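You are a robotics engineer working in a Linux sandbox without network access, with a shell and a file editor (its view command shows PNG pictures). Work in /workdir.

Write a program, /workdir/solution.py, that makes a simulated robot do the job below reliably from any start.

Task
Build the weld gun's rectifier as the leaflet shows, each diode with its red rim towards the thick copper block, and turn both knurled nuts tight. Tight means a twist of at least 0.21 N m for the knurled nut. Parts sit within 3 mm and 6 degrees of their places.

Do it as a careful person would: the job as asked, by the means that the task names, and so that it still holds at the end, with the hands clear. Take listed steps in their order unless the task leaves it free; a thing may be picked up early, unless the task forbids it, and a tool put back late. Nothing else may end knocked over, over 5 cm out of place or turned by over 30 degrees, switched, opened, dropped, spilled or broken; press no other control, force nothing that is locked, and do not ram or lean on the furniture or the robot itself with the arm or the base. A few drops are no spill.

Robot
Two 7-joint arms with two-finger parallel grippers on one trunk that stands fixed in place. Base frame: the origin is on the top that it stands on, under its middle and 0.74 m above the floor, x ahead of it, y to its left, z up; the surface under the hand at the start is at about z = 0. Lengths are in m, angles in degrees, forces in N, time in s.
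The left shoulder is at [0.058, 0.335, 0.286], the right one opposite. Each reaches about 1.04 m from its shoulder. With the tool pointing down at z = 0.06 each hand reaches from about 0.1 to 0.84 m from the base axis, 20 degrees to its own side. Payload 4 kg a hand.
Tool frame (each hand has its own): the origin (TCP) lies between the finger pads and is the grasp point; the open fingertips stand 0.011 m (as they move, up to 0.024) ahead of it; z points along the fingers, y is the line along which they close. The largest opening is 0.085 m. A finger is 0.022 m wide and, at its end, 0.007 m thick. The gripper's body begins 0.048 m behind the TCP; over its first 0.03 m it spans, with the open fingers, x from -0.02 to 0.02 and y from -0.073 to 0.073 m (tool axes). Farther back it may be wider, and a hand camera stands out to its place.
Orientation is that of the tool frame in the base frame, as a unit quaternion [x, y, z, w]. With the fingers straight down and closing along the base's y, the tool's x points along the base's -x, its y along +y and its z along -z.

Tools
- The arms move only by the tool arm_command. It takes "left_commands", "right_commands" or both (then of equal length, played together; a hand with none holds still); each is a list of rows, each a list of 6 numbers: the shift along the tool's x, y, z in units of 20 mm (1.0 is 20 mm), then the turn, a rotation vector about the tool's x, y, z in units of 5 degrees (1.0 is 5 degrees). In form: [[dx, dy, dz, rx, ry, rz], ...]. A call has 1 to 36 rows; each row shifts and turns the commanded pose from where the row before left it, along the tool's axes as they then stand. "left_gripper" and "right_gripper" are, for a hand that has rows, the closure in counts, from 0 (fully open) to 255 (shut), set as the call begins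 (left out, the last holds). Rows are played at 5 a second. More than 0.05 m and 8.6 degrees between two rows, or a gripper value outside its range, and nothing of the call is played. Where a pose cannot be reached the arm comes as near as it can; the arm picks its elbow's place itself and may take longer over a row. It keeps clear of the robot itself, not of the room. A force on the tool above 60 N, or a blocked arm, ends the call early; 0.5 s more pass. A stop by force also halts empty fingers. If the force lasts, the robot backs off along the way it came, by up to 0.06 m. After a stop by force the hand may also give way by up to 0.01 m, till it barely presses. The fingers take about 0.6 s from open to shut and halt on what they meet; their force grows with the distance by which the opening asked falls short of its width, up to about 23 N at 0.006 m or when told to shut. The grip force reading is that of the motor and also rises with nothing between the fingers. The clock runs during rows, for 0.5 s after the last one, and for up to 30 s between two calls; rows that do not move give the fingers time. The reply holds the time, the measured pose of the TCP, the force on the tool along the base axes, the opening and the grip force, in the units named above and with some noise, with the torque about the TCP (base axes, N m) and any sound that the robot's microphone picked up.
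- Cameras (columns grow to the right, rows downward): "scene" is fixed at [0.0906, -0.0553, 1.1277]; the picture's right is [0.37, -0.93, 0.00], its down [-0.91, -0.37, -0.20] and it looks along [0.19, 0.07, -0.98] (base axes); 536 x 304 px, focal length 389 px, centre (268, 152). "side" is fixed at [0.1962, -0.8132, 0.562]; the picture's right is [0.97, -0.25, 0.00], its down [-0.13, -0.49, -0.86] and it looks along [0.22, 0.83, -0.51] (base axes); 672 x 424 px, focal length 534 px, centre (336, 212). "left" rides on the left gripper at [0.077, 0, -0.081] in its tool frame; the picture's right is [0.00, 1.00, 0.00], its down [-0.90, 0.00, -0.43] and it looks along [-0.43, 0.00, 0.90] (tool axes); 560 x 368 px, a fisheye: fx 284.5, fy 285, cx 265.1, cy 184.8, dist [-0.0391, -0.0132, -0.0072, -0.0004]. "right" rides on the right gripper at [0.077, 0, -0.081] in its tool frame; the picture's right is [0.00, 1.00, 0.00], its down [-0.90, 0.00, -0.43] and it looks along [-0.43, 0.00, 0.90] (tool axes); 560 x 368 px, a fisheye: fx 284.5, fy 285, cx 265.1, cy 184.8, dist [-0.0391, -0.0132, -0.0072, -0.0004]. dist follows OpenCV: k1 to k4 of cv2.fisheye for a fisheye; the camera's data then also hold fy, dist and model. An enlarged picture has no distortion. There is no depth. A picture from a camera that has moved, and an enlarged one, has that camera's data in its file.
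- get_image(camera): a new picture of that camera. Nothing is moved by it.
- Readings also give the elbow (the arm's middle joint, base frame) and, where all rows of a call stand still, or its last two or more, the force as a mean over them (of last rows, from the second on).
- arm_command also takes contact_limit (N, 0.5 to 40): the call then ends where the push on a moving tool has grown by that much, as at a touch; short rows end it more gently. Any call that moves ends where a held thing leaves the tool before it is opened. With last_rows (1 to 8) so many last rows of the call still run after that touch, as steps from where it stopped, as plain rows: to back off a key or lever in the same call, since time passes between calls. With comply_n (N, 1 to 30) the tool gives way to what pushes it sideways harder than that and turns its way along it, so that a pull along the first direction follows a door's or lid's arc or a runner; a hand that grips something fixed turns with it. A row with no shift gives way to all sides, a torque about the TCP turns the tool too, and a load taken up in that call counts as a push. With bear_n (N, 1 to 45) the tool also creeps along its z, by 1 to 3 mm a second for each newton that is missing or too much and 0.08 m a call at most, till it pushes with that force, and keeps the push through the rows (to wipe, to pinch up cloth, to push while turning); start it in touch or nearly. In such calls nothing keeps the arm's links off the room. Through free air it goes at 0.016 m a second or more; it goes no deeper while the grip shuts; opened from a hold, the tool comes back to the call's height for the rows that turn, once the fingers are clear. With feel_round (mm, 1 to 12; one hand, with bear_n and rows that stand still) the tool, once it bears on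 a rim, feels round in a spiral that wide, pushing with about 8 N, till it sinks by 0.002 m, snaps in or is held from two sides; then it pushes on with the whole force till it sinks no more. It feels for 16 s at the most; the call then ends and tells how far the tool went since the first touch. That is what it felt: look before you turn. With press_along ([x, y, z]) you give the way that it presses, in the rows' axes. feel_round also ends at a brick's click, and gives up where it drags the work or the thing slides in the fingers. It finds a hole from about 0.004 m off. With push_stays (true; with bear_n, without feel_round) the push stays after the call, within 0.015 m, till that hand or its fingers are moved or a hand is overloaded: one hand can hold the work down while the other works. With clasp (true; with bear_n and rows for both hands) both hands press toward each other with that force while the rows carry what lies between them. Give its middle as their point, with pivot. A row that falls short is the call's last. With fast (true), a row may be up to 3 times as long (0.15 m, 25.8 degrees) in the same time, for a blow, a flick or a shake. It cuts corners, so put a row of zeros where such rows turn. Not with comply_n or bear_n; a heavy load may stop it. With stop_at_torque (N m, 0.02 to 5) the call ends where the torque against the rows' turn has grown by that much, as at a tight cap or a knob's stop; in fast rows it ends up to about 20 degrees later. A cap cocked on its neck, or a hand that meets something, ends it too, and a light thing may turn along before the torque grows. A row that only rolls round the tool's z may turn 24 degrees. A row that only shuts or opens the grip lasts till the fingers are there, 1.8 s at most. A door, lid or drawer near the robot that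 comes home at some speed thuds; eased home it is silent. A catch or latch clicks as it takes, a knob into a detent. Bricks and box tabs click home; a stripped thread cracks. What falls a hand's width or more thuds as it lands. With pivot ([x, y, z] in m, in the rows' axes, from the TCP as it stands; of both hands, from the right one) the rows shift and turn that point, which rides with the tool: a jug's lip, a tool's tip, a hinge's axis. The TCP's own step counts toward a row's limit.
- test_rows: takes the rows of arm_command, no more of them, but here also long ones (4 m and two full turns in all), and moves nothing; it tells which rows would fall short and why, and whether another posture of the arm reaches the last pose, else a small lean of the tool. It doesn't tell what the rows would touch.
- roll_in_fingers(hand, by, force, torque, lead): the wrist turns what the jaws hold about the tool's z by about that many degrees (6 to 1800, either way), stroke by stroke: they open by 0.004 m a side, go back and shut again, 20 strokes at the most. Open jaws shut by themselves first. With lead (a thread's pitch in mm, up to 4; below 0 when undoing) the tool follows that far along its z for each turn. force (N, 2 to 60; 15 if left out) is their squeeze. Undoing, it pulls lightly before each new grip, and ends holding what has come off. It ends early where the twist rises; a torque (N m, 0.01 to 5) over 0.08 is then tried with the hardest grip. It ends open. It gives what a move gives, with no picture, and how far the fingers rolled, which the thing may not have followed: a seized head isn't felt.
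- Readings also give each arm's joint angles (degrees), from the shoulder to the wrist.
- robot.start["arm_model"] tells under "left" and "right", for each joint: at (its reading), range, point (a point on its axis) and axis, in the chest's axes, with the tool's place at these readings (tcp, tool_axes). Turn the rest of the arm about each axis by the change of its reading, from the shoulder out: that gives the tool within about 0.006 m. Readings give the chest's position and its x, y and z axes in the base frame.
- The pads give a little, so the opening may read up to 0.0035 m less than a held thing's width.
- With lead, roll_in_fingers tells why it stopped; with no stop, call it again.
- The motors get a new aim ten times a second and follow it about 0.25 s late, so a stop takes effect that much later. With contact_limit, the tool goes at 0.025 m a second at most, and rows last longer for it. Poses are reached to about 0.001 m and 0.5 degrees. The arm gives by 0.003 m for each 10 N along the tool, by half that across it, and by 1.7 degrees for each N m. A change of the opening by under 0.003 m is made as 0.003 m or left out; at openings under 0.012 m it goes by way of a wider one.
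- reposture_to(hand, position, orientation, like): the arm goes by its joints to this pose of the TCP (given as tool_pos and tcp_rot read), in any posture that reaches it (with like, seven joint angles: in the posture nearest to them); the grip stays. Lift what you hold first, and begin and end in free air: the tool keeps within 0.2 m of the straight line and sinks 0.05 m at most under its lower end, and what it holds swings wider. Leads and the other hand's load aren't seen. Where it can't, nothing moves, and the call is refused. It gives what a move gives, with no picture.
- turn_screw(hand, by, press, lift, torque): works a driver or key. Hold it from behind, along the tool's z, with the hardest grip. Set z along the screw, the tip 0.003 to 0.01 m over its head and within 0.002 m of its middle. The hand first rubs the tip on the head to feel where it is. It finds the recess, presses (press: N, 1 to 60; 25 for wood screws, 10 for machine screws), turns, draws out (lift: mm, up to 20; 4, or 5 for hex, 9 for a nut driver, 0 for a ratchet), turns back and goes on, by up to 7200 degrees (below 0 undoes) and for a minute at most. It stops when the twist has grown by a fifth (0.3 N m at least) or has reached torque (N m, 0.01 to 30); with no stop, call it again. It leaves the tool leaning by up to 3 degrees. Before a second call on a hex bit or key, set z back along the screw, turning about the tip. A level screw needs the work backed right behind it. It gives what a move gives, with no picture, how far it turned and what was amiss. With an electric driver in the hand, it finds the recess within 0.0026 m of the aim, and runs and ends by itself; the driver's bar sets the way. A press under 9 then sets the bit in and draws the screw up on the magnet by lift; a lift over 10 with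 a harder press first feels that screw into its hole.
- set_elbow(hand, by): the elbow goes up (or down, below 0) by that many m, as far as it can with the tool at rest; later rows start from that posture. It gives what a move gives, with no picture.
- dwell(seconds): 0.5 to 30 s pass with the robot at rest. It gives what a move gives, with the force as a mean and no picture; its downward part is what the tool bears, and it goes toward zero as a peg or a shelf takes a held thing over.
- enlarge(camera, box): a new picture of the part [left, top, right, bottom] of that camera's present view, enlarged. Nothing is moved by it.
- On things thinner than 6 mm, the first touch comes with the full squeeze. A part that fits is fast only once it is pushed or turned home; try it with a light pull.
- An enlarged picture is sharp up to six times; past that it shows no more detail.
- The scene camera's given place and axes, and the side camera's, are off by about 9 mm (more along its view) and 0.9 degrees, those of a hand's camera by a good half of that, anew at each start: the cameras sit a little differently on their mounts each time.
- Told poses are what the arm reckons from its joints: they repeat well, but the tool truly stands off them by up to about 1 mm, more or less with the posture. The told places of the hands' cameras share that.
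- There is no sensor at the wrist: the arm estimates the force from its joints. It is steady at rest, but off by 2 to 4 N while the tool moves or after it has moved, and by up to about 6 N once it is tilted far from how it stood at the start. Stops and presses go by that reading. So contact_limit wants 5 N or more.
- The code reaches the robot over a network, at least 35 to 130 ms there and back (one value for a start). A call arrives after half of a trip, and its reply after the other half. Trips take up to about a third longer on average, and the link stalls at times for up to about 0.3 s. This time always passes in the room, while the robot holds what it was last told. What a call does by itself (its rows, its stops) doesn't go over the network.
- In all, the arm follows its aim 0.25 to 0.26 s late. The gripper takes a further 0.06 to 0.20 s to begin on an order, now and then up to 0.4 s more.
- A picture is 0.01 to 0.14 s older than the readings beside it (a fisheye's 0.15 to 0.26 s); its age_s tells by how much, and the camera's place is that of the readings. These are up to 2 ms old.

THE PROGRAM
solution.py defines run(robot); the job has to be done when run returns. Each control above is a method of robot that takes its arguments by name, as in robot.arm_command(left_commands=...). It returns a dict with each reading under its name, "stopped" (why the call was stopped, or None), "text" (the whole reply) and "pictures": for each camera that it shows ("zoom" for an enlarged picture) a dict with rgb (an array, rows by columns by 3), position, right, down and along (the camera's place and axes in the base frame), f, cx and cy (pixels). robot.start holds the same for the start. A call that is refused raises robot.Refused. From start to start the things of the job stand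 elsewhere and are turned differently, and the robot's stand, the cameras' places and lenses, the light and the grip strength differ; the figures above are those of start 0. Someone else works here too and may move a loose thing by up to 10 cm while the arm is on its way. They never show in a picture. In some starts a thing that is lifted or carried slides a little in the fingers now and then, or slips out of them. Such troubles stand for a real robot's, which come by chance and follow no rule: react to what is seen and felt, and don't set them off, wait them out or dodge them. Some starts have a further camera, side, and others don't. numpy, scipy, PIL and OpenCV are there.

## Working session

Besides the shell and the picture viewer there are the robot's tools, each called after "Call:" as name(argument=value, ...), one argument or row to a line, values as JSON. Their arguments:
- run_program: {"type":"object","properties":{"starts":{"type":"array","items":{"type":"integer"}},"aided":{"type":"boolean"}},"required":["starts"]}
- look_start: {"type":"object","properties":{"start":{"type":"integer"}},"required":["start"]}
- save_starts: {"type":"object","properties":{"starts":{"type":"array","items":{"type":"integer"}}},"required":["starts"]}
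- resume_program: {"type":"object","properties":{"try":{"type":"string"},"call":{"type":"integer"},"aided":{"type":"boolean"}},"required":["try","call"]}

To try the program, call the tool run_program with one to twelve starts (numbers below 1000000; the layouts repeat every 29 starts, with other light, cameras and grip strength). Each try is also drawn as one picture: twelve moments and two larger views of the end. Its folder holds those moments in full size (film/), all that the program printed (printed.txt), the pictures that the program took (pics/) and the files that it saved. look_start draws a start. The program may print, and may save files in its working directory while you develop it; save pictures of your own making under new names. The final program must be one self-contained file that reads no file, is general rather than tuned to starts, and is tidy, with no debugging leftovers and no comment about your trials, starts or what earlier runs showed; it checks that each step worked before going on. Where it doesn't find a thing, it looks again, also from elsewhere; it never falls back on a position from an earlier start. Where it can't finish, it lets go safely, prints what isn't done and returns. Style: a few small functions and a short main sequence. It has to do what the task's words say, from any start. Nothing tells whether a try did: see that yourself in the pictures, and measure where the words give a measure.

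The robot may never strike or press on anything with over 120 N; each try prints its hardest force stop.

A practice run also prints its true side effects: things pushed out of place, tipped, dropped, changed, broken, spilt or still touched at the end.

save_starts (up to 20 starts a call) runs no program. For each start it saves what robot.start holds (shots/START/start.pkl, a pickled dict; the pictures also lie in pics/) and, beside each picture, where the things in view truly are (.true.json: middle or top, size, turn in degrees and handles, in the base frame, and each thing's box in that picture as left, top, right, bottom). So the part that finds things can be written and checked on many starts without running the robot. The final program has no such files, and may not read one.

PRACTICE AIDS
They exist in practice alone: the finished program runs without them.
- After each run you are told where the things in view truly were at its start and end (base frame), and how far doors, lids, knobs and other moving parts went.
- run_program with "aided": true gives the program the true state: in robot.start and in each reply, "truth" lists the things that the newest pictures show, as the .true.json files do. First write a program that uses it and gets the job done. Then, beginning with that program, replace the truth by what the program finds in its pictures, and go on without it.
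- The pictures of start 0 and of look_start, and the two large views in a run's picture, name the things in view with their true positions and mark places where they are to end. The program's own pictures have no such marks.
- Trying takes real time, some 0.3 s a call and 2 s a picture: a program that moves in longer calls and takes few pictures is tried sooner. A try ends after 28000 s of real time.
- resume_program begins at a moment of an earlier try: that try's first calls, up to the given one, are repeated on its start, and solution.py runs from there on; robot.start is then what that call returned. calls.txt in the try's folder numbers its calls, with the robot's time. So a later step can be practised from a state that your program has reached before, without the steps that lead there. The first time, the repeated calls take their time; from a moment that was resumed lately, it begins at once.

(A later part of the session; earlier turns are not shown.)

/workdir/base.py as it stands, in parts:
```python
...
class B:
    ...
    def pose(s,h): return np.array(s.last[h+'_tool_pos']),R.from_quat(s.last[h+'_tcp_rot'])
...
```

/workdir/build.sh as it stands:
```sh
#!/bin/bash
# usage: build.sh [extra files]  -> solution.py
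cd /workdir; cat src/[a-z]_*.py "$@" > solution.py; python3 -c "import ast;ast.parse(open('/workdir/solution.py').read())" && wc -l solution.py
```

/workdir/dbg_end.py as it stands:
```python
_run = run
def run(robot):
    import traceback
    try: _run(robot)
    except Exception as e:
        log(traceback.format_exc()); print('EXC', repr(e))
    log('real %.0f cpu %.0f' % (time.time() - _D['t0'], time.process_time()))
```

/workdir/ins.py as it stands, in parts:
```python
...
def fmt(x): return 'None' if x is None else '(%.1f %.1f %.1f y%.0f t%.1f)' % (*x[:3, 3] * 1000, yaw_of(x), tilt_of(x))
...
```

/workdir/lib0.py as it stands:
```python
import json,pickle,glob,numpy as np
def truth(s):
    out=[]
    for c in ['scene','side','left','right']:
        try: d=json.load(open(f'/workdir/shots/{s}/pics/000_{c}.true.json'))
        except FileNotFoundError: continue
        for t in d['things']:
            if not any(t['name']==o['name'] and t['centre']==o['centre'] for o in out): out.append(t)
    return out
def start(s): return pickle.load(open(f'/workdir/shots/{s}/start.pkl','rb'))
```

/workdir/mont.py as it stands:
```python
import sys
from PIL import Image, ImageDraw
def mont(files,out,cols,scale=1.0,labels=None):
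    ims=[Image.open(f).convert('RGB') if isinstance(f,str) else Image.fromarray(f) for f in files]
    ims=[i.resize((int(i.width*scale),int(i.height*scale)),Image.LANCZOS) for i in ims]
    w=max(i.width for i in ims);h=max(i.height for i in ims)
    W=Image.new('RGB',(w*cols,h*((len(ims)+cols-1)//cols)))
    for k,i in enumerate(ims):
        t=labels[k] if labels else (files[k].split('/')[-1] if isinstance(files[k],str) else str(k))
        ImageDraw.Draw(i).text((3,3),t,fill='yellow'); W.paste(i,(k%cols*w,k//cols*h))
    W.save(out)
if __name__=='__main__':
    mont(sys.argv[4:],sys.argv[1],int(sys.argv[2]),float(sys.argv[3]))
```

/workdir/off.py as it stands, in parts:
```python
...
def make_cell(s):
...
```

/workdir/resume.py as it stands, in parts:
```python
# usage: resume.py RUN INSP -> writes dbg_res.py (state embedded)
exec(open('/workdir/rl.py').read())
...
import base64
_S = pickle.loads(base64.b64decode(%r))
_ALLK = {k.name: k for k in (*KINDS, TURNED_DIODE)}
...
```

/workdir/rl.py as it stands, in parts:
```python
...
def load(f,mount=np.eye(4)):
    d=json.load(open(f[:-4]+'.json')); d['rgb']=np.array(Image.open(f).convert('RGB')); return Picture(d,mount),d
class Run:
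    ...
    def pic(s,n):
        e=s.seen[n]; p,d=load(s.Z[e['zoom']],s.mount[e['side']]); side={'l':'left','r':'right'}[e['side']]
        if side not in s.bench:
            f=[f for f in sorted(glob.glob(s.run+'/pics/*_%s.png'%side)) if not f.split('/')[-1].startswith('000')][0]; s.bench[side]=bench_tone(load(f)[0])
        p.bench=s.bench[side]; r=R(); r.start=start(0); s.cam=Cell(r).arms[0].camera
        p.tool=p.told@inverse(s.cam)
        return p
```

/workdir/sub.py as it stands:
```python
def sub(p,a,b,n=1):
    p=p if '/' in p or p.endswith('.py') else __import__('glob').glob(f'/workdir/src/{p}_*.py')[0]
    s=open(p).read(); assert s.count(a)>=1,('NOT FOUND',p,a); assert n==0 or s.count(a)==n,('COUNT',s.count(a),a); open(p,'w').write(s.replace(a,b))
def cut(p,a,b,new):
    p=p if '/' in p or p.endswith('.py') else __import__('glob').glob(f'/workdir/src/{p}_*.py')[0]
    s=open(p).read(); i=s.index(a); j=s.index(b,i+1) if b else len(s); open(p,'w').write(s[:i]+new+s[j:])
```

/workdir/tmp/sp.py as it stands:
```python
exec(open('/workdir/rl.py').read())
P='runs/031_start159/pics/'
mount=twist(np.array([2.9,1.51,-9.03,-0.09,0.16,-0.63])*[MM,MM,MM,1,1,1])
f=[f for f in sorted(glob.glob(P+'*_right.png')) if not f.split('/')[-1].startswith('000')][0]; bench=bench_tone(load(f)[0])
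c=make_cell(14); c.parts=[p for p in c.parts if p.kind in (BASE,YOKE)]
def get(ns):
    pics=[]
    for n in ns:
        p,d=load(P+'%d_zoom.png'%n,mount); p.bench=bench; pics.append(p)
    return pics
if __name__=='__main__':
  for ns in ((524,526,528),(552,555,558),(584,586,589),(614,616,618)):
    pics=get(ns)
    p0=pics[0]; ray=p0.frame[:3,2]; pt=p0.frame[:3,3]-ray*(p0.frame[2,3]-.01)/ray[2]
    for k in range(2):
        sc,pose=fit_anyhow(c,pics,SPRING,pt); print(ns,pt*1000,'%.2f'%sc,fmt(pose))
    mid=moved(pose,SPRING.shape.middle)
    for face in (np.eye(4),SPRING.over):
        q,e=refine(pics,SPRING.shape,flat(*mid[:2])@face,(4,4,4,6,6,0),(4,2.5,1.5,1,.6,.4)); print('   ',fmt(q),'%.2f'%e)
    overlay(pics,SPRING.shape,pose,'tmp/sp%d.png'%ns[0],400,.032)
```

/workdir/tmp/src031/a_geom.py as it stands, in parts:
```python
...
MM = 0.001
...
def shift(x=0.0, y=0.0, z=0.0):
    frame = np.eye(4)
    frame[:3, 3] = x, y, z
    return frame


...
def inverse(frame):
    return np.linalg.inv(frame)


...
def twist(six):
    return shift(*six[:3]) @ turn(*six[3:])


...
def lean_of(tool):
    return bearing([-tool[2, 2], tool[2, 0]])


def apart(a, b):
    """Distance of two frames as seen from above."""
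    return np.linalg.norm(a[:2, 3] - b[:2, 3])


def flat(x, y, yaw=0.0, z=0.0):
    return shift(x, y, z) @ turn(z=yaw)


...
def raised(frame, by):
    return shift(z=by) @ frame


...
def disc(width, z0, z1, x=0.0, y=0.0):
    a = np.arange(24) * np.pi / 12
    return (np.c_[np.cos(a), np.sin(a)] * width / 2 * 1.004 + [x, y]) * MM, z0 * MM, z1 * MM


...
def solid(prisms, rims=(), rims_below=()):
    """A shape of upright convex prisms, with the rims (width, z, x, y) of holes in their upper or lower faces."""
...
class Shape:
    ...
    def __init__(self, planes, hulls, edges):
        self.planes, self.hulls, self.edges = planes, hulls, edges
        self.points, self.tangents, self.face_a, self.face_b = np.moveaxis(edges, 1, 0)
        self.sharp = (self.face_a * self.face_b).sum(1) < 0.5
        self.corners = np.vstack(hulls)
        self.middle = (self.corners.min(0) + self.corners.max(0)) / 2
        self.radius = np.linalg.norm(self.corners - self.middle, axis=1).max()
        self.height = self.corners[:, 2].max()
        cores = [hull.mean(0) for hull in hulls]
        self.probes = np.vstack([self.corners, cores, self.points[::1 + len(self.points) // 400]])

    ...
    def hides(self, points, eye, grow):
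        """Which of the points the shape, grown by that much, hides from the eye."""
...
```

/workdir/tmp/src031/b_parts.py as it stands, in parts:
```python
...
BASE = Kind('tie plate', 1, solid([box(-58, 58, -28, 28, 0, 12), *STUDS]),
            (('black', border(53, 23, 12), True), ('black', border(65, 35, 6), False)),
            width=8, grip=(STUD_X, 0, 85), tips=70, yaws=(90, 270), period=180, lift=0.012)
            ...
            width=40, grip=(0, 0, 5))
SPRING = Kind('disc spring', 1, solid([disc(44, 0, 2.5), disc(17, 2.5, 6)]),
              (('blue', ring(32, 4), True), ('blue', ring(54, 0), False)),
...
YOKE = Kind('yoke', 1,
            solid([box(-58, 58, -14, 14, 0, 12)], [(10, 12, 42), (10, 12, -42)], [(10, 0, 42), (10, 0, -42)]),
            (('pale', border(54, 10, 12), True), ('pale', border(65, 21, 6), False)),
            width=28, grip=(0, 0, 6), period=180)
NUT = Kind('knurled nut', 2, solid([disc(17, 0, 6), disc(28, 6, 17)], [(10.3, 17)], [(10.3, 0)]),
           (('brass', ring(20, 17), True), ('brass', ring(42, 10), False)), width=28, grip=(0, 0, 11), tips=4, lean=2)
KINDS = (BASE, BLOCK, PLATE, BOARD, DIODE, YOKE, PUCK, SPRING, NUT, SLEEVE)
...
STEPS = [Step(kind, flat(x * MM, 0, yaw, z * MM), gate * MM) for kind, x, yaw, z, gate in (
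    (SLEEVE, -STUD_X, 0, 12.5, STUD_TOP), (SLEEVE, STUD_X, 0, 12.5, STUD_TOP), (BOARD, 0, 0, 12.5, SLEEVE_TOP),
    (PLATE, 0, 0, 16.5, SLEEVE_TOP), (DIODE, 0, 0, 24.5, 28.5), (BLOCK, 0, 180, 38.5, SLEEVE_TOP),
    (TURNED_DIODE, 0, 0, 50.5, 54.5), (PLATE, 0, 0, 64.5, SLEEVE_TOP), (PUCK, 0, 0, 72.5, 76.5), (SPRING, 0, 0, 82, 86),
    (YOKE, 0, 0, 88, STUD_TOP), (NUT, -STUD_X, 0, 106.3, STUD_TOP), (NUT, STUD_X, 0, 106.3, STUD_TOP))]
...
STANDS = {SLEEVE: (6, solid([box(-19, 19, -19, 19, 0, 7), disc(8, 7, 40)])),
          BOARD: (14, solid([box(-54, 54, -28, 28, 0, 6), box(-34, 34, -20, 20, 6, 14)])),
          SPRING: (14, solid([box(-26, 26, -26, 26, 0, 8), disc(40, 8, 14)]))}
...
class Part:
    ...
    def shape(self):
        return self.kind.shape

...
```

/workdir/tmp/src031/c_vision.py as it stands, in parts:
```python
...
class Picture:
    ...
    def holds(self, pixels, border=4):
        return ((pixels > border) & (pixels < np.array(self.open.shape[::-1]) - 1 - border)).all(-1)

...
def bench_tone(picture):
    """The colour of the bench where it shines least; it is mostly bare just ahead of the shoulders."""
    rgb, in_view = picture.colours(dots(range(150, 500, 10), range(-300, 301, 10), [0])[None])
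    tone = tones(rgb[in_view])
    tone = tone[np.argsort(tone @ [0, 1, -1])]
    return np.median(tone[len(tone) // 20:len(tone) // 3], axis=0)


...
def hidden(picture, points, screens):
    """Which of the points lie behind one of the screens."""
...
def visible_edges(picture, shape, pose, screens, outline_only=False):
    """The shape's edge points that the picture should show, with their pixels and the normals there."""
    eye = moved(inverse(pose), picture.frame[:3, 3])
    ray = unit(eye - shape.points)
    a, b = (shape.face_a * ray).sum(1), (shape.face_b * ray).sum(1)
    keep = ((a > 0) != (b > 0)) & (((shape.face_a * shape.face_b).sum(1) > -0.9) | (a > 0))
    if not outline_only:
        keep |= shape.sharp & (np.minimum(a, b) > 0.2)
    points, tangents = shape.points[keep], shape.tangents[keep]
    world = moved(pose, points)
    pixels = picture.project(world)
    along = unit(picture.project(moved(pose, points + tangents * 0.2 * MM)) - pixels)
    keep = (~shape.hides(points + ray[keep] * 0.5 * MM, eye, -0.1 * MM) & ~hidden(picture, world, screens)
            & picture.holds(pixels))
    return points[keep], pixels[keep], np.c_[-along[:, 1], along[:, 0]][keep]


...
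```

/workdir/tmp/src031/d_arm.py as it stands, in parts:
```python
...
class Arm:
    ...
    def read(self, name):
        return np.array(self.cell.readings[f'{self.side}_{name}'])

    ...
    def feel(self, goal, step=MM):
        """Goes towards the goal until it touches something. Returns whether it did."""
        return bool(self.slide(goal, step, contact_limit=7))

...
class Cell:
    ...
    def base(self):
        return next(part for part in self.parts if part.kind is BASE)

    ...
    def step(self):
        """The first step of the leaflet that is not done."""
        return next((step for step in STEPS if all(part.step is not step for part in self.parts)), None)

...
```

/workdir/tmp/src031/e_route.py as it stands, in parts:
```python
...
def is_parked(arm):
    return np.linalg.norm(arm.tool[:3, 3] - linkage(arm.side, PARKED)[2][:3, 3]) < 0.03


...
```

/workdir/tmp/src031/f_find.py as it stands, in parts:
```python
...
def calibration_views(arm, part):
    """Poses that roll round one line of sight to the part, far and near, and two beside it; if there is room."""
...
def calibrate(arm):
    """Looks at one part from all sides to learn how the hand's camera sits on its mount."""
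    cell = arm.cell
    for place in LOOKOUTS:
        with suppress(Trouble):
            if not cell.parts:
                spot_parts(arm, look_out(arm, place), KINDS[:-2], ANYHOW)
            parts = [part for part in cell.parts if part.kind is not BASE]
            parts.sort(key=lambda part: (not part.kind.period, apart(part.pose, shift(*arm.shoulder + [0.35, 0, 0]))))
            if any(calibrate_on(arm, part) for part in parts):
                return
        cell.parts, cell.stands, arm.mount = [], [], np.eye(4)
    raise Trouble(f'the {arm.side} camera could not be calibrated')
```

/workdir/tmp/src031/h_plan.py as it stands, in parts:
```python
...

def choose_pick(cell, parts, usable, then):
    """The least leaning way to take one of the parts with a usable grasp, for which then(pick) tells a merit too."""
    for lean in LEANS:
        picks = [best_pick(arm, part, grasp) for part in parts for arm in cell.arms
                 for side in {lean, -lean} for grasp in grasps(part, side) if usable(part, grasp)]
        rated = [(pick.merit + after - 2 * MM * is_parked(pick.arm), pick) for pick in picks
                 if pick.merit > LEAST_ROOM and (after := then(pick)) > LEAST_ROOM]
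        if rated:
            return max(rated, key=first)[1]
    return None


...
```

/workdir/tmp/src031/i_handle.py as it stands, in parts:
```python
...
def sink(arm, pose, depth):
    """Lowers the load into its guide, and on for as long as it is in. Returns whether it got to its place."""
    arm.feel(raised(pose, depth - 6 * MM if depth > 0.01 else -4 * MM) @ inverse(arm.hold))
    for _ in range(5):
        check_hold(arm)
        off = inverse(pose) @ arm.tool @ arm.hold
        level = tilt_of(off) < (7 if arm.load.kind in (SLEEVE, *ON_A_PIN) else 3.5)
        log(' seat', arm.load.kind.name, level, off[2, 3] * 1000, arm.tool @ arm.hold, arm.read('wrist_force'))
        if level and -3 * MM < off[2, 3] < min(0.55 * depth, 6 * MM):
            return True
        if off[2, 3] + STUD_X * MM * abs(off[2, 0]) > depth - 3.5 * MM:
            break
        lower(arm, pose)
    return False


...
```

View /workdir/tmp/m.png

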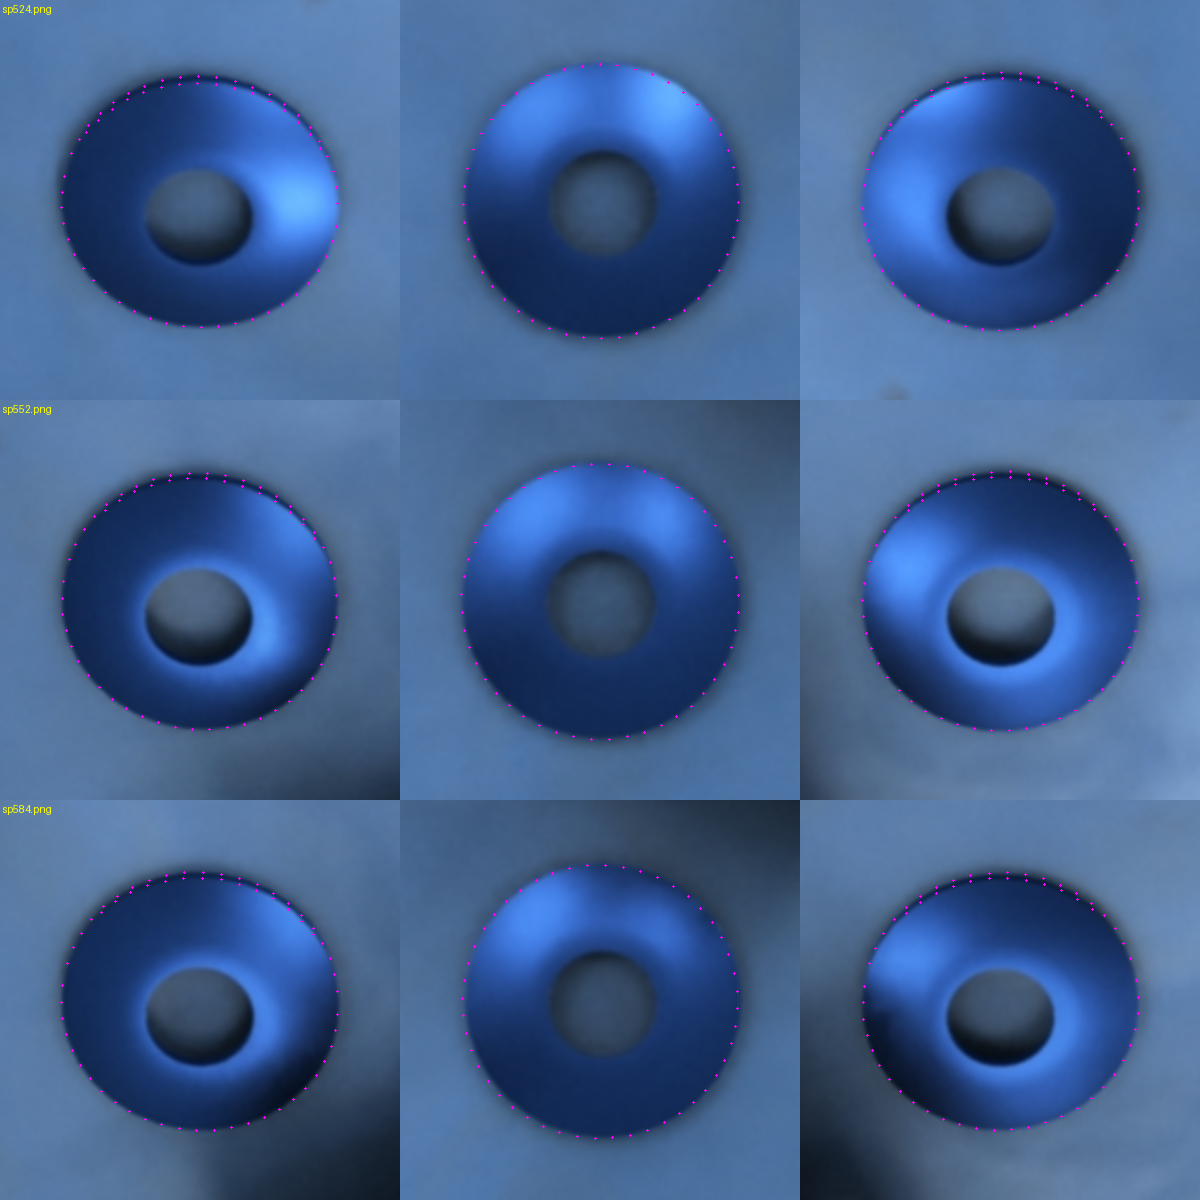

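```bash
cd /workdir && grep -h -A12 "seat knurled nut True [2-4]\." runs/029*/log.txt | grep "seat\|ROLL\|^--" | cut -c1-130 | head -20; python3 - <<'E'
from sub import *
sub('b',"solid([disc(44, 0, 2.5), disc(17, 2.5, 6)]),","solid([disc(44, 0, 2.5), disc(17, 2.5, 6)], (), [(17, 3.5)]),")
sub('a',"""        self.sharp = (self.face_a * self.face_b).sum(1) < 0.5
""","""        self.sharp = (self.face_a * self.face_b).sum(1) < 0.5
        self.of_hole = (self.face_a * self.face_b).sum(1) < -0.9
""")
sub('c',"""    keep = ((a > 0) != (b > 0)) & (((shape.face_a * shape.face_b).sum(1) > -0.9) | (a > 0))
""","""    keep = ((a > 0) != (b > 0)) & (~shape.of_hole | (a > 0))
""")
sub('c',"""    keep = (~shape.hides(points + ray[keep] * 0.5 * MM, eye, -0.1 * MM) & ~hidden(picture, world, screens)
            & picture.holds(pixels))
""","""    in_front = points + (ray * np.where(shape.of_hole, 5 * MM, 0.5 * MM)[:, None])[keep]  # a hole may lie in a hollow
    keep = ~shape.hides(in_front, eye, -0.1 * MM) & ~hidden(picture, world, screens) & picture.holds(pixels)
""")
E
python3 tmp/sp.py; python3 mont.py tmp/m.png 1 1 tmp/sp524.png tmp/sp552.png
```

```text
861  seat knurled nut True 2.419 (284.2 23.6 108.7 y53.8 t1.1) [-0.5 -0.6 -1.1] 
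868 ROLL None 90.000 (285.6 24.6 136.8 y-36.1 t0.5) 42.100 [ 73  28  21 107 -12  48 -82] 
880 ROLL None 90.000 (285.9 24.8 131.9 y-36.3 t0.4) 41.600 [ 68  28  15 107  -9  47 -85] 
891 ROLL None 90.000 (284.8 24.4 130.0 y-35.9 t0.3) 41.600 [ 66  28  12 107  -8  46 -86] 
902 ROLL None 90.000 (285.1 24.8 132.0 y-36.0 t0.4) 41.600 [ 66  28  12 106  -7  47 -87] 
913 ROLL None 90.000 (284.6 24.7 129.9 y-36.2 t0.6) 41.600 [ 66  28  11 107  -7  47 -87] 
924 ROLL None 90.000 (285.8 24.2 131.6 y-35.9 t0.2) 41.600 [ 65  28  10 107  -6  47 -87] 
935 ROLL None 90.000 (285.1 24.9 131.3 y-35.9 t0.5) 41.600 [ 65  28  10 106  -6  47 -88] 
946 ROLL None 90.000 (284.9 24.9 130.7 y-36.1 t0.5) 41.600 [ 65  28  10 107  -6  46 -88] 
957 ROLL None 90.000 (285.1 24.6 130.6 y-36.1 t0.1) 41.600 [ 64  28   9 107  -6  46 -88] 
968 ROLL None 90.000 (285.1 24.5 130.8 y-35.7 t0.4) 41.600 [ 64  28   9 106  -5  47 -88] 
979 ROLL None 90.000 (285.2 24.6 130.0 y-35.9 t0.6) 41.600 [ 64  28   9 107  -5  46 -88] 
990 ROLL None 90.000 (286.0 24.3 131.4 y-36.0 t0.2) 42.100 [ 64  28   9 107  -5  46 -88] 
--
1073  seat knurled nut True 3.311 (387.9 49.5 109.6 y-43.8 t0.2) [0.2 0.3 0.4] 
1083  seat knurled nut True 3.083 (387.6 49.3 109.4 y-43.8 t0.3) [ 0.1 -0.3  0.6] 
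1091  seat knurled nut True 4.229 (389.7 49.0 110.5 y-43.8 t0.6) [-0.4 -0.6  1.4] 
1097  seat knurled nut True 0.452 (386.8 49.8 106.8 y-43.5 t0.6) [-0.4 -0.6  1.5] 
1104 ROLL None 90.000 (386.8 50.0 134.2 y-133.2 t1.2) 42.000 [ 12  35 -40 103  27  52  68] 
1115 ROLL None 90.000 (386.6 49.6 130.5 y-133.5 t0.6) 41.700 [ 14  35 -40 104  27  51  68] 
(524, 526, 528) [426.434  41.41   10.   ] 0.90 (426.9 23.7 1.5 y0 t0.3)
(524, 526, 528) [426.434  41.41   10.   ] 0.90 (427.0 23.7 1.3 y-44 t0.4)
    (427.0 23.7 1.5 y0 t0.3) 0.90
    (427.3 23.4 4.2 y-180 t177.1) 0.68
(552, 555, 558) [463.555  47.25   10.   ] 0.92 (459.4 33.6 0.9 y2 t0.6)
(552, 555, 558) [463.555  47.25   10.   ] 0.92 (459.4 33.6 0.9 y2 t0.6)
    (459.4 33.6 1.0 y0 t0.5) 0.90
    (459.3 33.6 3.6 y180 t179.2) 0.77
(584, 586, 589) [479.012  40.307  10.   ] 0.84 (473.3 31.7 1.4 y-2 t0.2)
(584, 586, 589) [479.012  40.307  10.   ] 0.84 (473.3 31.7 1.4 y-2 t0.2)
    (473.3 31.7 1.3 y0 t0.2) 0.81
    (473.3 31.3 4.0 y-180 t177.8) 0.72
(614, 616, 618) [473.731  61.73   10.   ] 0.80 (484.6 50.4 1.6 y150 t1.1)
(614, 616, 618) [473.731  61.73   10.   ] 0.81 (484.6 50.4 1.3 y72 t0.7)
    (484.6 50.4 1.3 y0 t0.6) 0.78
    (484.5 50.4 4.1 y180 t179.1) 0.70
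```

View /workdir/tmp/m.png

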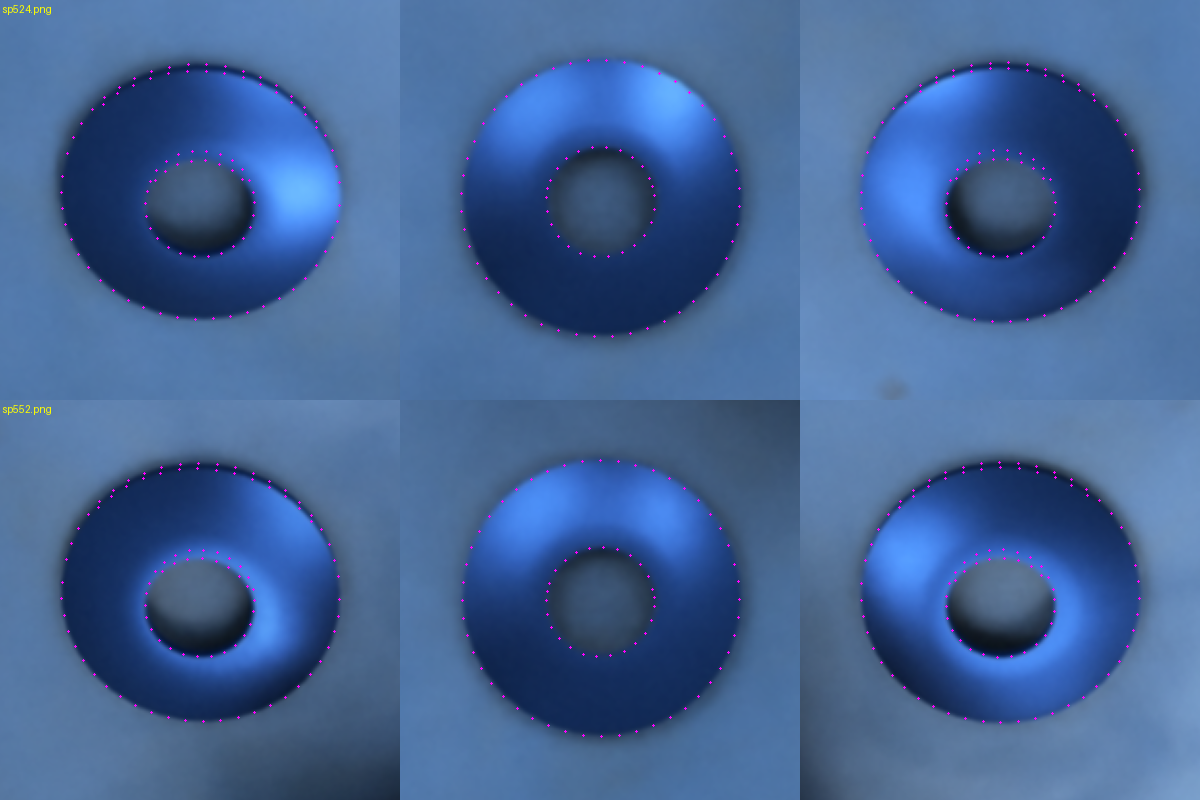

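```bash
cd /workdir && python3 - <<'E'
from sub import *
sub('i','''    arm.feel(raised(pose, depth - 6 * MM if depth > 0.01 else -4 * MM) @ inverse(arm.hold))
''','''    play = min(6 * MM, depth * (0.55 if arm.load.kind is NUT else 0.75))
    arm.feel(raised(pose, depth - 6 * MM if depth > 0.01 else -4 * MM) @ inverse(arm.hold))
''')
sub('i',"off[2, 3] < min(0.55 * depth, 6 * MM):","off[2, 3] < play:")
sub('f','''            parts = [part for part in cell.parts if part.kind is not BASE]
            parts.sort(key=lambda part: (not part.kind.period, apart(part.pose, shift(*arm.shoulder + [0.35, 0, 0]))))
''','''            parts = sorted((part for part in cell.parts if part.kind is not BASE), key=unfitness)
''')
sub('f','''    """Looks at one part from all sides to learn how the hand's camera sits on its mount."""
    cell = arm.cell
''','''    """Looks at one part from all sides to learn how the hand's camera sits on its mount; a broad one serves best."""
    def unfitness(part):
        return not part.kind.period, part.kind is YOKE, apart(part.pose, shift(*arm.shoulder + [0.35, 0, 0]))

    cell = arm.cell
''')
sub('h','''def choose_pick(cell, parts, usable, then):''','''def handicap(arm):
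    """What speaks against an arm: that it is not the one at work, and its failures at the present step."""
    return (2 * is_parked(arm) + 4 * sum(failed is arm for failed, _ in arm.cell.shunned)) * MM


def choose_pick(cell, parts, usable, then):''')
sub('h',"pick.merit + after - 2 * MM * is_parked(pick.arm), pick)","pick.merit + after - handicap(pick.arm), pick)")
E
cat > tmp/cal.py <<'E'
exec(open('/workdir/off.py').read())
for s in range(29):
    c=make_cell(s); out=[]
    for arm in c.arms[::-1]:
        ps=sorted((p for p in c.parts if p.kind is not BASE and p.kind in KINDS[:-2]),key=lambda part:(not part.kind.period, part.kind is YOKE, apart(part.pose, shift(*arm.shoulder + [0.35, 0, 0]))))
        ok=[(p,v) for p in ps[:5] if (v:=calibration_views(arm,p))]
        out.append(arm.side[0]+': '+', '.join('%s(%.2f,%.2f) lean %.0f'%(p.kind.name.split()[-1],*p.pose[:2,3],lean_of(v[0])) for p,v in ok[:2]))
    print(s,' | '.join(out),flush=True)
E
python3 tmp/cal.py
```

```text
0 r: block(0.29,-0.14) lean 0, plate(0.36,0.06) lean 15 | l: board(0.43,0.25) lean 0, plate(0.31,0.46) lean 0
1 r: block(0.24,0.09) lean 0, plate(0.29,0.25) lean 30 | l: board(0.38,0.30) lean 0, plate(0.29,0.25) lean 0
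2 r: block(0.25,-0.37) lean -15, plate(0.33,0.07) lean 0 | l: plate(0.33,0.31) lean 0, board(0.38,0.20) lean 0
3 r: block(0.12,-0.03) lean -15, yoke(0.13,-0.23) lean -15 | l: board(0.43,0.25) lean 0, plate(0.49,0.40) lean 0
4 r: block(0.29,-0.14) lean 0, board(0.38,0.25) lean 0 | l: board(0.38,0.25) lean 0, plate(0.25,0.24) lean -15
5 r: block(0.36,-0.16) lean 0, board(0.43,0.25) lean 30 | l: board(0.43,0.25) lean 0, plate(0.22,0.33) lean -15
6 r: block(0.46,-0.17) lean 15, plate(0.05,0.19) lean 15 | l: board(0.38,0.30) lean 0, plate(0.31,0.35) lean 0
7 r: plate(0.48,-0.28) lean 0, block(0.65,-0.27) lean 15 | l: board(0.40,0.08) lean 0, plate(0.18,-0.15) lean 15
8 r: block(0.29,-0.27) lean 0, plate(0.31,0.28) lean 0 | l: board(0.38,0.35) lean 0, plate(0.31,0.28) lean 0
9 r: block(0.25,-0.41) lean -15, plate(0.23,0.00) lean 0 | l: board(0.38,0.20) lean 0, plate(0.25,0.36) lean -15
10 r: plate(0.27,-0.12) lean 0, plate(0.29,0.06) lean 0 | l: board(0.40,0.08) lean 0, plate(0.29,0.06) lean 0
11 r: block(0.39,-0.25) lean 0, plate(0.24,-0.13) lean 0 | l: plate(0.33,0.23) lean 0, board(0.43,0.20) lean 0
12 r: block(0.32,-0.13) lean 0, board(0.43,0.25) lean 30 | l: board(0.43,0.25) lean 0, plate(0.24,0.41) lean -15
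13 r: block(0.26,-0.16) lean 0, plate(0.28,-0.01) lean 0 | l: plate(0.46,0.28) lean 0, board(0.43,0.15) lean 0
14 r: block(0.23,0.25) lean 15, yoke(0.56,-0.06) lean 15 | l: block(0.23,0.25) lean -15, plate(0.97,0.04) lean 30
15 r: block(0.33,-0.44) lean 0, plate(0.32,0.05) lean 0 | l: board(0.43,0.20) lean 0, plate(0.28,0.37) lean 0
16 r: block(0.32,-0.24) lean 0, plate(0.29,-0.08) lean 0 | l: plate(0.39,0.38) lean 0, board(0.43,0.25) lean 0
17 r: block(0.28,-0.22) lean 0, plate(0.31,0.10) lean 15 | l: board(0.43,0.15) lean 0, plate(0.31,0.10) lean 0
18 r: block(0.20,-0.32) lean -15, plate(0.10,0.12) lean 0 | l: board(0.43,0.25) lean 0, plate(0.21,0.45) lean -15
19 r: block(0.32,-0.16) lean 0, board(0.43,0.20) lean 30 | l: plate(0.41,0.39) lean 0, board(0.43,0.20) lean 0
20 r: block(0.38,-0.29) lean 0, plate(0.09,0.13) lean 0 | l: board(0.43,0.35) lean 0, plate(0.23,0.40) lean -15
21 r: block(0.33,-0.01) lean 0, plate(0.33,0.23) lean 30 | l: board(0.43,0.25) lean 0, plate(0.30,0.39) lean 0
22 r: plate(0.42,-0.21) lean 0, block(0.66,-0.00) lean 30 | l: board(0.40,0.08) lean 0, plate(0.16,0.04) lean 0
23 r: block(0.19,-0.18) lean -15, plate(0.40,0.40) lean 15 | l: plate(0.40,0.40) lean 0, board(0.43,0.25) lean 0
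24 r: block(0.33,0.12) lean 15, plate(0.17,0.15) lean 15 | l: board(0.43,0.25) lean 0, plate(0.33,0.31) lean 0
25 r: block(0.14,0.09) lean 0, plate(0.32,0.21) lean 15 | l: board(0.43,0.25) lean 0, plate(0.32,0.21) lean 0
26 r: block(0.29,-0.00) lean 0, yoke(0.41,0.12) lean 15 | l: board(0.43,0.30) lean 0, plate(0.34,0.29) lean 0
27 r: plate(0.43,-0.00) lean 15, plate(0.23,-0.05) lean 0 | l: board(0.40,0.08) lean 0, plate(0.43,-0.00) lean 15
28 r: plate(0.44,-0.04) lean 0, board(0.40,0.08) lean 15 | l: board(0.40,0.08) lean 0, plate(0.22,0.07) lean 0
```

```bash
cd /workdir && grep "leaflet\|mount" runs/032_start159/log.txt | sed -n '1p;9p;17p'; grep "see . tie plate" runs/032_start159/log.txt | tail -8 | head -3; sed -n '440,480p' runs/031_start159/calls.txt | awk '{printf "%s:%s:%s ", $1,$2,substr($4,1,3)}'; python3 -c "
import json
for n in (510,516,522,524): 
    import glob; d=json.load(open(glob.glob('/workdir/runs/031_start159/pics/%d_*.json'%n)[0])); print(n,d)
"; grep -n get_image runs/031_start159/calls.txt | sed -n 1,12p
```

```text
34 leaflet (610.0 -186.1 0.0 y-76.0 t0.0) 0.189 
76   mount [ 2.9   1.51 -9.03 -0.09  0.16 -0.63] 0.242 
118   mount [-2.    2.05 -1.78 -0.39 -0.03  0.4 ] 0.166 
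1007   see r tie plate (548.1 75.7 -0.1 y95.3 t0.0) d [-0.5 -0.0 -0.1 | 0.0 0.0 0.1] score 0.60 #153
1014   see r tie plate (548.1 75.9 0.6 y95.2 t0.0) d [0.2 0.0 0.6 | -0.0 0.0 -0.0] score 0.77 #156
1057   see r tie plate (548.0 75.9 0.2 y95.3 t0.0) d [0.0 0.3 0.2 | 0.0 -0.0 0.1] score 0.69 #163
440:851.6:enl 441:851.8:enl 442:853.3:enl 443:855.0:arm 444:858.9:arm 445:859.0:enl 446:859.3:enl 447:861.4:arm 448:864.8:arm 449:864.9:enl 450:866.9:arm 451:868.7:arm 452:869.8:arm 453:869.9:enl 454:872.7:arm 455:878.7:arm 456:878.8:enl 457:880.7:arm 458:880.8:enl 459:881.9:arm 460:883.8:arm 461:886.4:arm 462:888.0:arm 463:889.5:arm 464:889.6:enl 465:893.8:arm 466:895.6:arm 467:897.2:arm 468:898.5:arm 469:902.0:arm 470:902.1:get 471:904.9:arm 472:905.0:enl 473:909.3:arm 474:909.4:enl 475:913.8:arm 476:913.9:enl 477:925.9:arm 478:926.0:enl 479:927.4:enl 480:932.4:arm 510 {'position': [0.5304, -0.0423, 0.1549], 'right': [0.5013, -0.8652, 0.0052], 'down': [-0.7817, -0.4503, 0.4313], 'along': [-0.3708, -0.2202, -0.9022], 'f': 1336.3, 'cx': 302.8, 'cy': 228.9, 'age_s': 0.193}
516 {'position': [0.5313, -0.0438, 0.1365], 'right': [0.4937, -0.8696, -0.0036], 'down': [-0.7843, -0.447, 0.4301], 'along': [-0.3756, -0.2096, -0.9028], 'f': 943.3, 'cx': 305.6, 'cy': 100.5, 'age_s': 0.177}
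522 {'position': [0.3945, 0.1629, 0.3709], 'right': [0.9668, 0.2556, 0.0002], 'down': [0.2302, -0.8714, 0.4332], 'along': [0.1109, -0.4187, -0.9013], 'f': 284.5, 'cx': 265.1, 'cy': 184.8, 'fy': 285.0, 'dist': [-0.0391, -0.0132, -0.0072, -0.0004], 'model': 'fisheye', 'age_s': 0.171}
524 {'position': [0.3364, 0.1256, 0.2615], 'right': [0.7041, 0.7101, -0.0004], 'down': [0.64, -0.6343, 0.4336], 'along': [0.3077, -0.3056, -0.901], 'f': 858.0, 'cx': 292.3, 'cy': 294.6, 'age_s': 0.17}
6:6 17.8 s get_image
8:8 20.8 s get_image
12:12 30.8 s get_image
14:14 33.8 s get_image
16:16 38.2 s get_image
63:63 122.4 s get_image
77:77 129.4 s get_image
84:84 138.1 s get_image
341:341 644.8 s get_image
418:418 799.9 s get_image
470:470 902.1 s get_image
496:496 964.3 s get_image
```

```bash
cd /workdir && cat > tmp/res159.py <<'E'
exec(open('/workdir/rl.py').read())
import base64
P='runs/031_start159/pics/'
c=make_cell(14); base=flat(.5481,.0758,95.3)
parts=[(BASE.name,base,None)]+[(s.kind.name,base@s.place,i) for i,s in enumerate(STEPS[:9])]+[(p.kind.name,p.pose,None) for p in c.parts if p.kind in (YOKE,NUT)]
bench={s:bench_tone(load([f for f in sorted(glob.glob(P+'*_%s.png'%s)) if not f.split('/')[-1].startswith('000')][0])[0]) for s in ('left','right')}
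u=[MM,MM,MM,1,1,1]
st=[(next(k.name for k,(h,s2) in STANDS.items() if s2 is s),f) for s,f in c.stands]
S=dict(parts=parts,leaflet=c.fixed[4][1],wall=c.fixed[5][1],stands=st,mount=dict(r=twist(np.array([2.9,1.51,-9.03,-0.09,0.16,-0.63])*u),l=twist(np.array([-2,2.05,-1.78,-0.39,-0.03,0.4])*u)),bench=bench,point=np.array([.54,.075]))
print([(n,fmt(p),i) for n,p,i in parts][-4:],fmt(S['leaflet']))
src=open('dbg_res.py').read()
src=re.sub(r"b64decode\(b'.*'\)",lambda m:'b64decode(%r)'%base64.b64encode(pickle.dumps(S)),src); src=re.sub(r'CAP = \d+','CAP = 1130',src)
open('dbg_res.py','w').write(src)
E
python3 tmp/res159.py && ./build.sh dbg.py dbg_end.py dbg_res.py
```

```text
[('thrust puck', '(548.1 75.8 72.5 y95 t0.0)', 8), ('yoke', '(560.0 -63.0 0.0 y-65 t0.0)', None), ('knurled nut', '(209.0 151.0 0.0 y-90 t0.0)', None), ('knurled nut', '(525.0 200.0 0.0 y-92 t0.0)', None)] (606.2 -187.5 0.0 y-77 t90.0)
2109 solution.py
```

Call:
resume_program(
  try="031_start159",
  call=468,
)

```text
start 159: the program ran to its end; ended at 1132 s after 118 calls; force stops 0; side effects: none; picture: runs/033_start159/film.png
truly, at the start (base frame, m): tie plate middle [0.548, 0.076, 0.056], turned 95.0 degrees; insulating sleeve middle [0.769, 0.115, 0.043], turned -180.0 degrees; insulating sleeve middle [0.721, 0.115, 0.043], turned -180.0 degrees; insulating board middle [0.797, -0.078, 0.016], turned -180.0 degrees; thin copper plate middle [0.762, 0.212, 0.006], turned 166.0 degrees; welding diode middle [0.647, 0.027, 0.007], turned -100.0 degrees; thick copper block middle [0.237, 0.257, 0.008], turned 135.0 degrees; welding diode middle [0.303, -0.112, 0.007], turned 103.0 degrees; thin copper plate middle [0.978, 0.042, 0.006], turned -61.0 degrees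; thrust puck middle [0.697, -0.079, 0.007], turned 93.0 degrees; disc spring middle [0.465, -0.08, 0.017], turned 180.0 degrees; steel yoke middle [0.56, -0.063, 0.006], turned -65.0 degrees; knurled nut middle [0.209, 0.151, 0.009], turned -90.0 degrees; knurled nut middle [0.525, 0.2, 0.009], turned -92.0 degrees; leaflet middle [0.628, -0.282, 0.133], turned -167.0 degrees
truly, at the end (base frame, m): tie plate middle [0.548, 0.076, 0.056], turned 95.0 degrees; insulating sleeve middle [0.545, 0.118, 0.05], turned 174.0 degrees; insulating sleeve middle [0.552, 0.035, 0.05], turned 171.0 degrees; insulating board middle [0.549, 0.077, 0.015], turned -85.0 degrees; thin copper plate middle [0.537, 0.075, 0.023], turned 95.0 degrees; welding diode middle [0.549, 0.076, 0.032], turned -126.0 degrees; thick copper block middle [0.561, 0.078, 0.047], turned 95.0 degrees; welding diode middle [0.549, 0.076, 0.058], turned 75.0 degrees; thin copper plate middle [0.536, 0.076, 0.071], turned 95.0 degrees; thrust puck middle [0.548, 0.077, 0.08], turned 144.0 degrees; disc spring middle [0.547, 0.076, 0.085], turned -160.0 degrees; steel yoke middle [0.549, 0.076, 0.094], turned -86.0 degrees; knurled nut middle [0.209, 0.151, 0.009], turned -90.0 degrees; knurled nut middle [0.456, 0.129, 0.009], turned -111.0 degrees; leaflet middle [0.628, -0.282, 0.133], turned -167.0 degrees
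EXC TimeoutError('cap')
```

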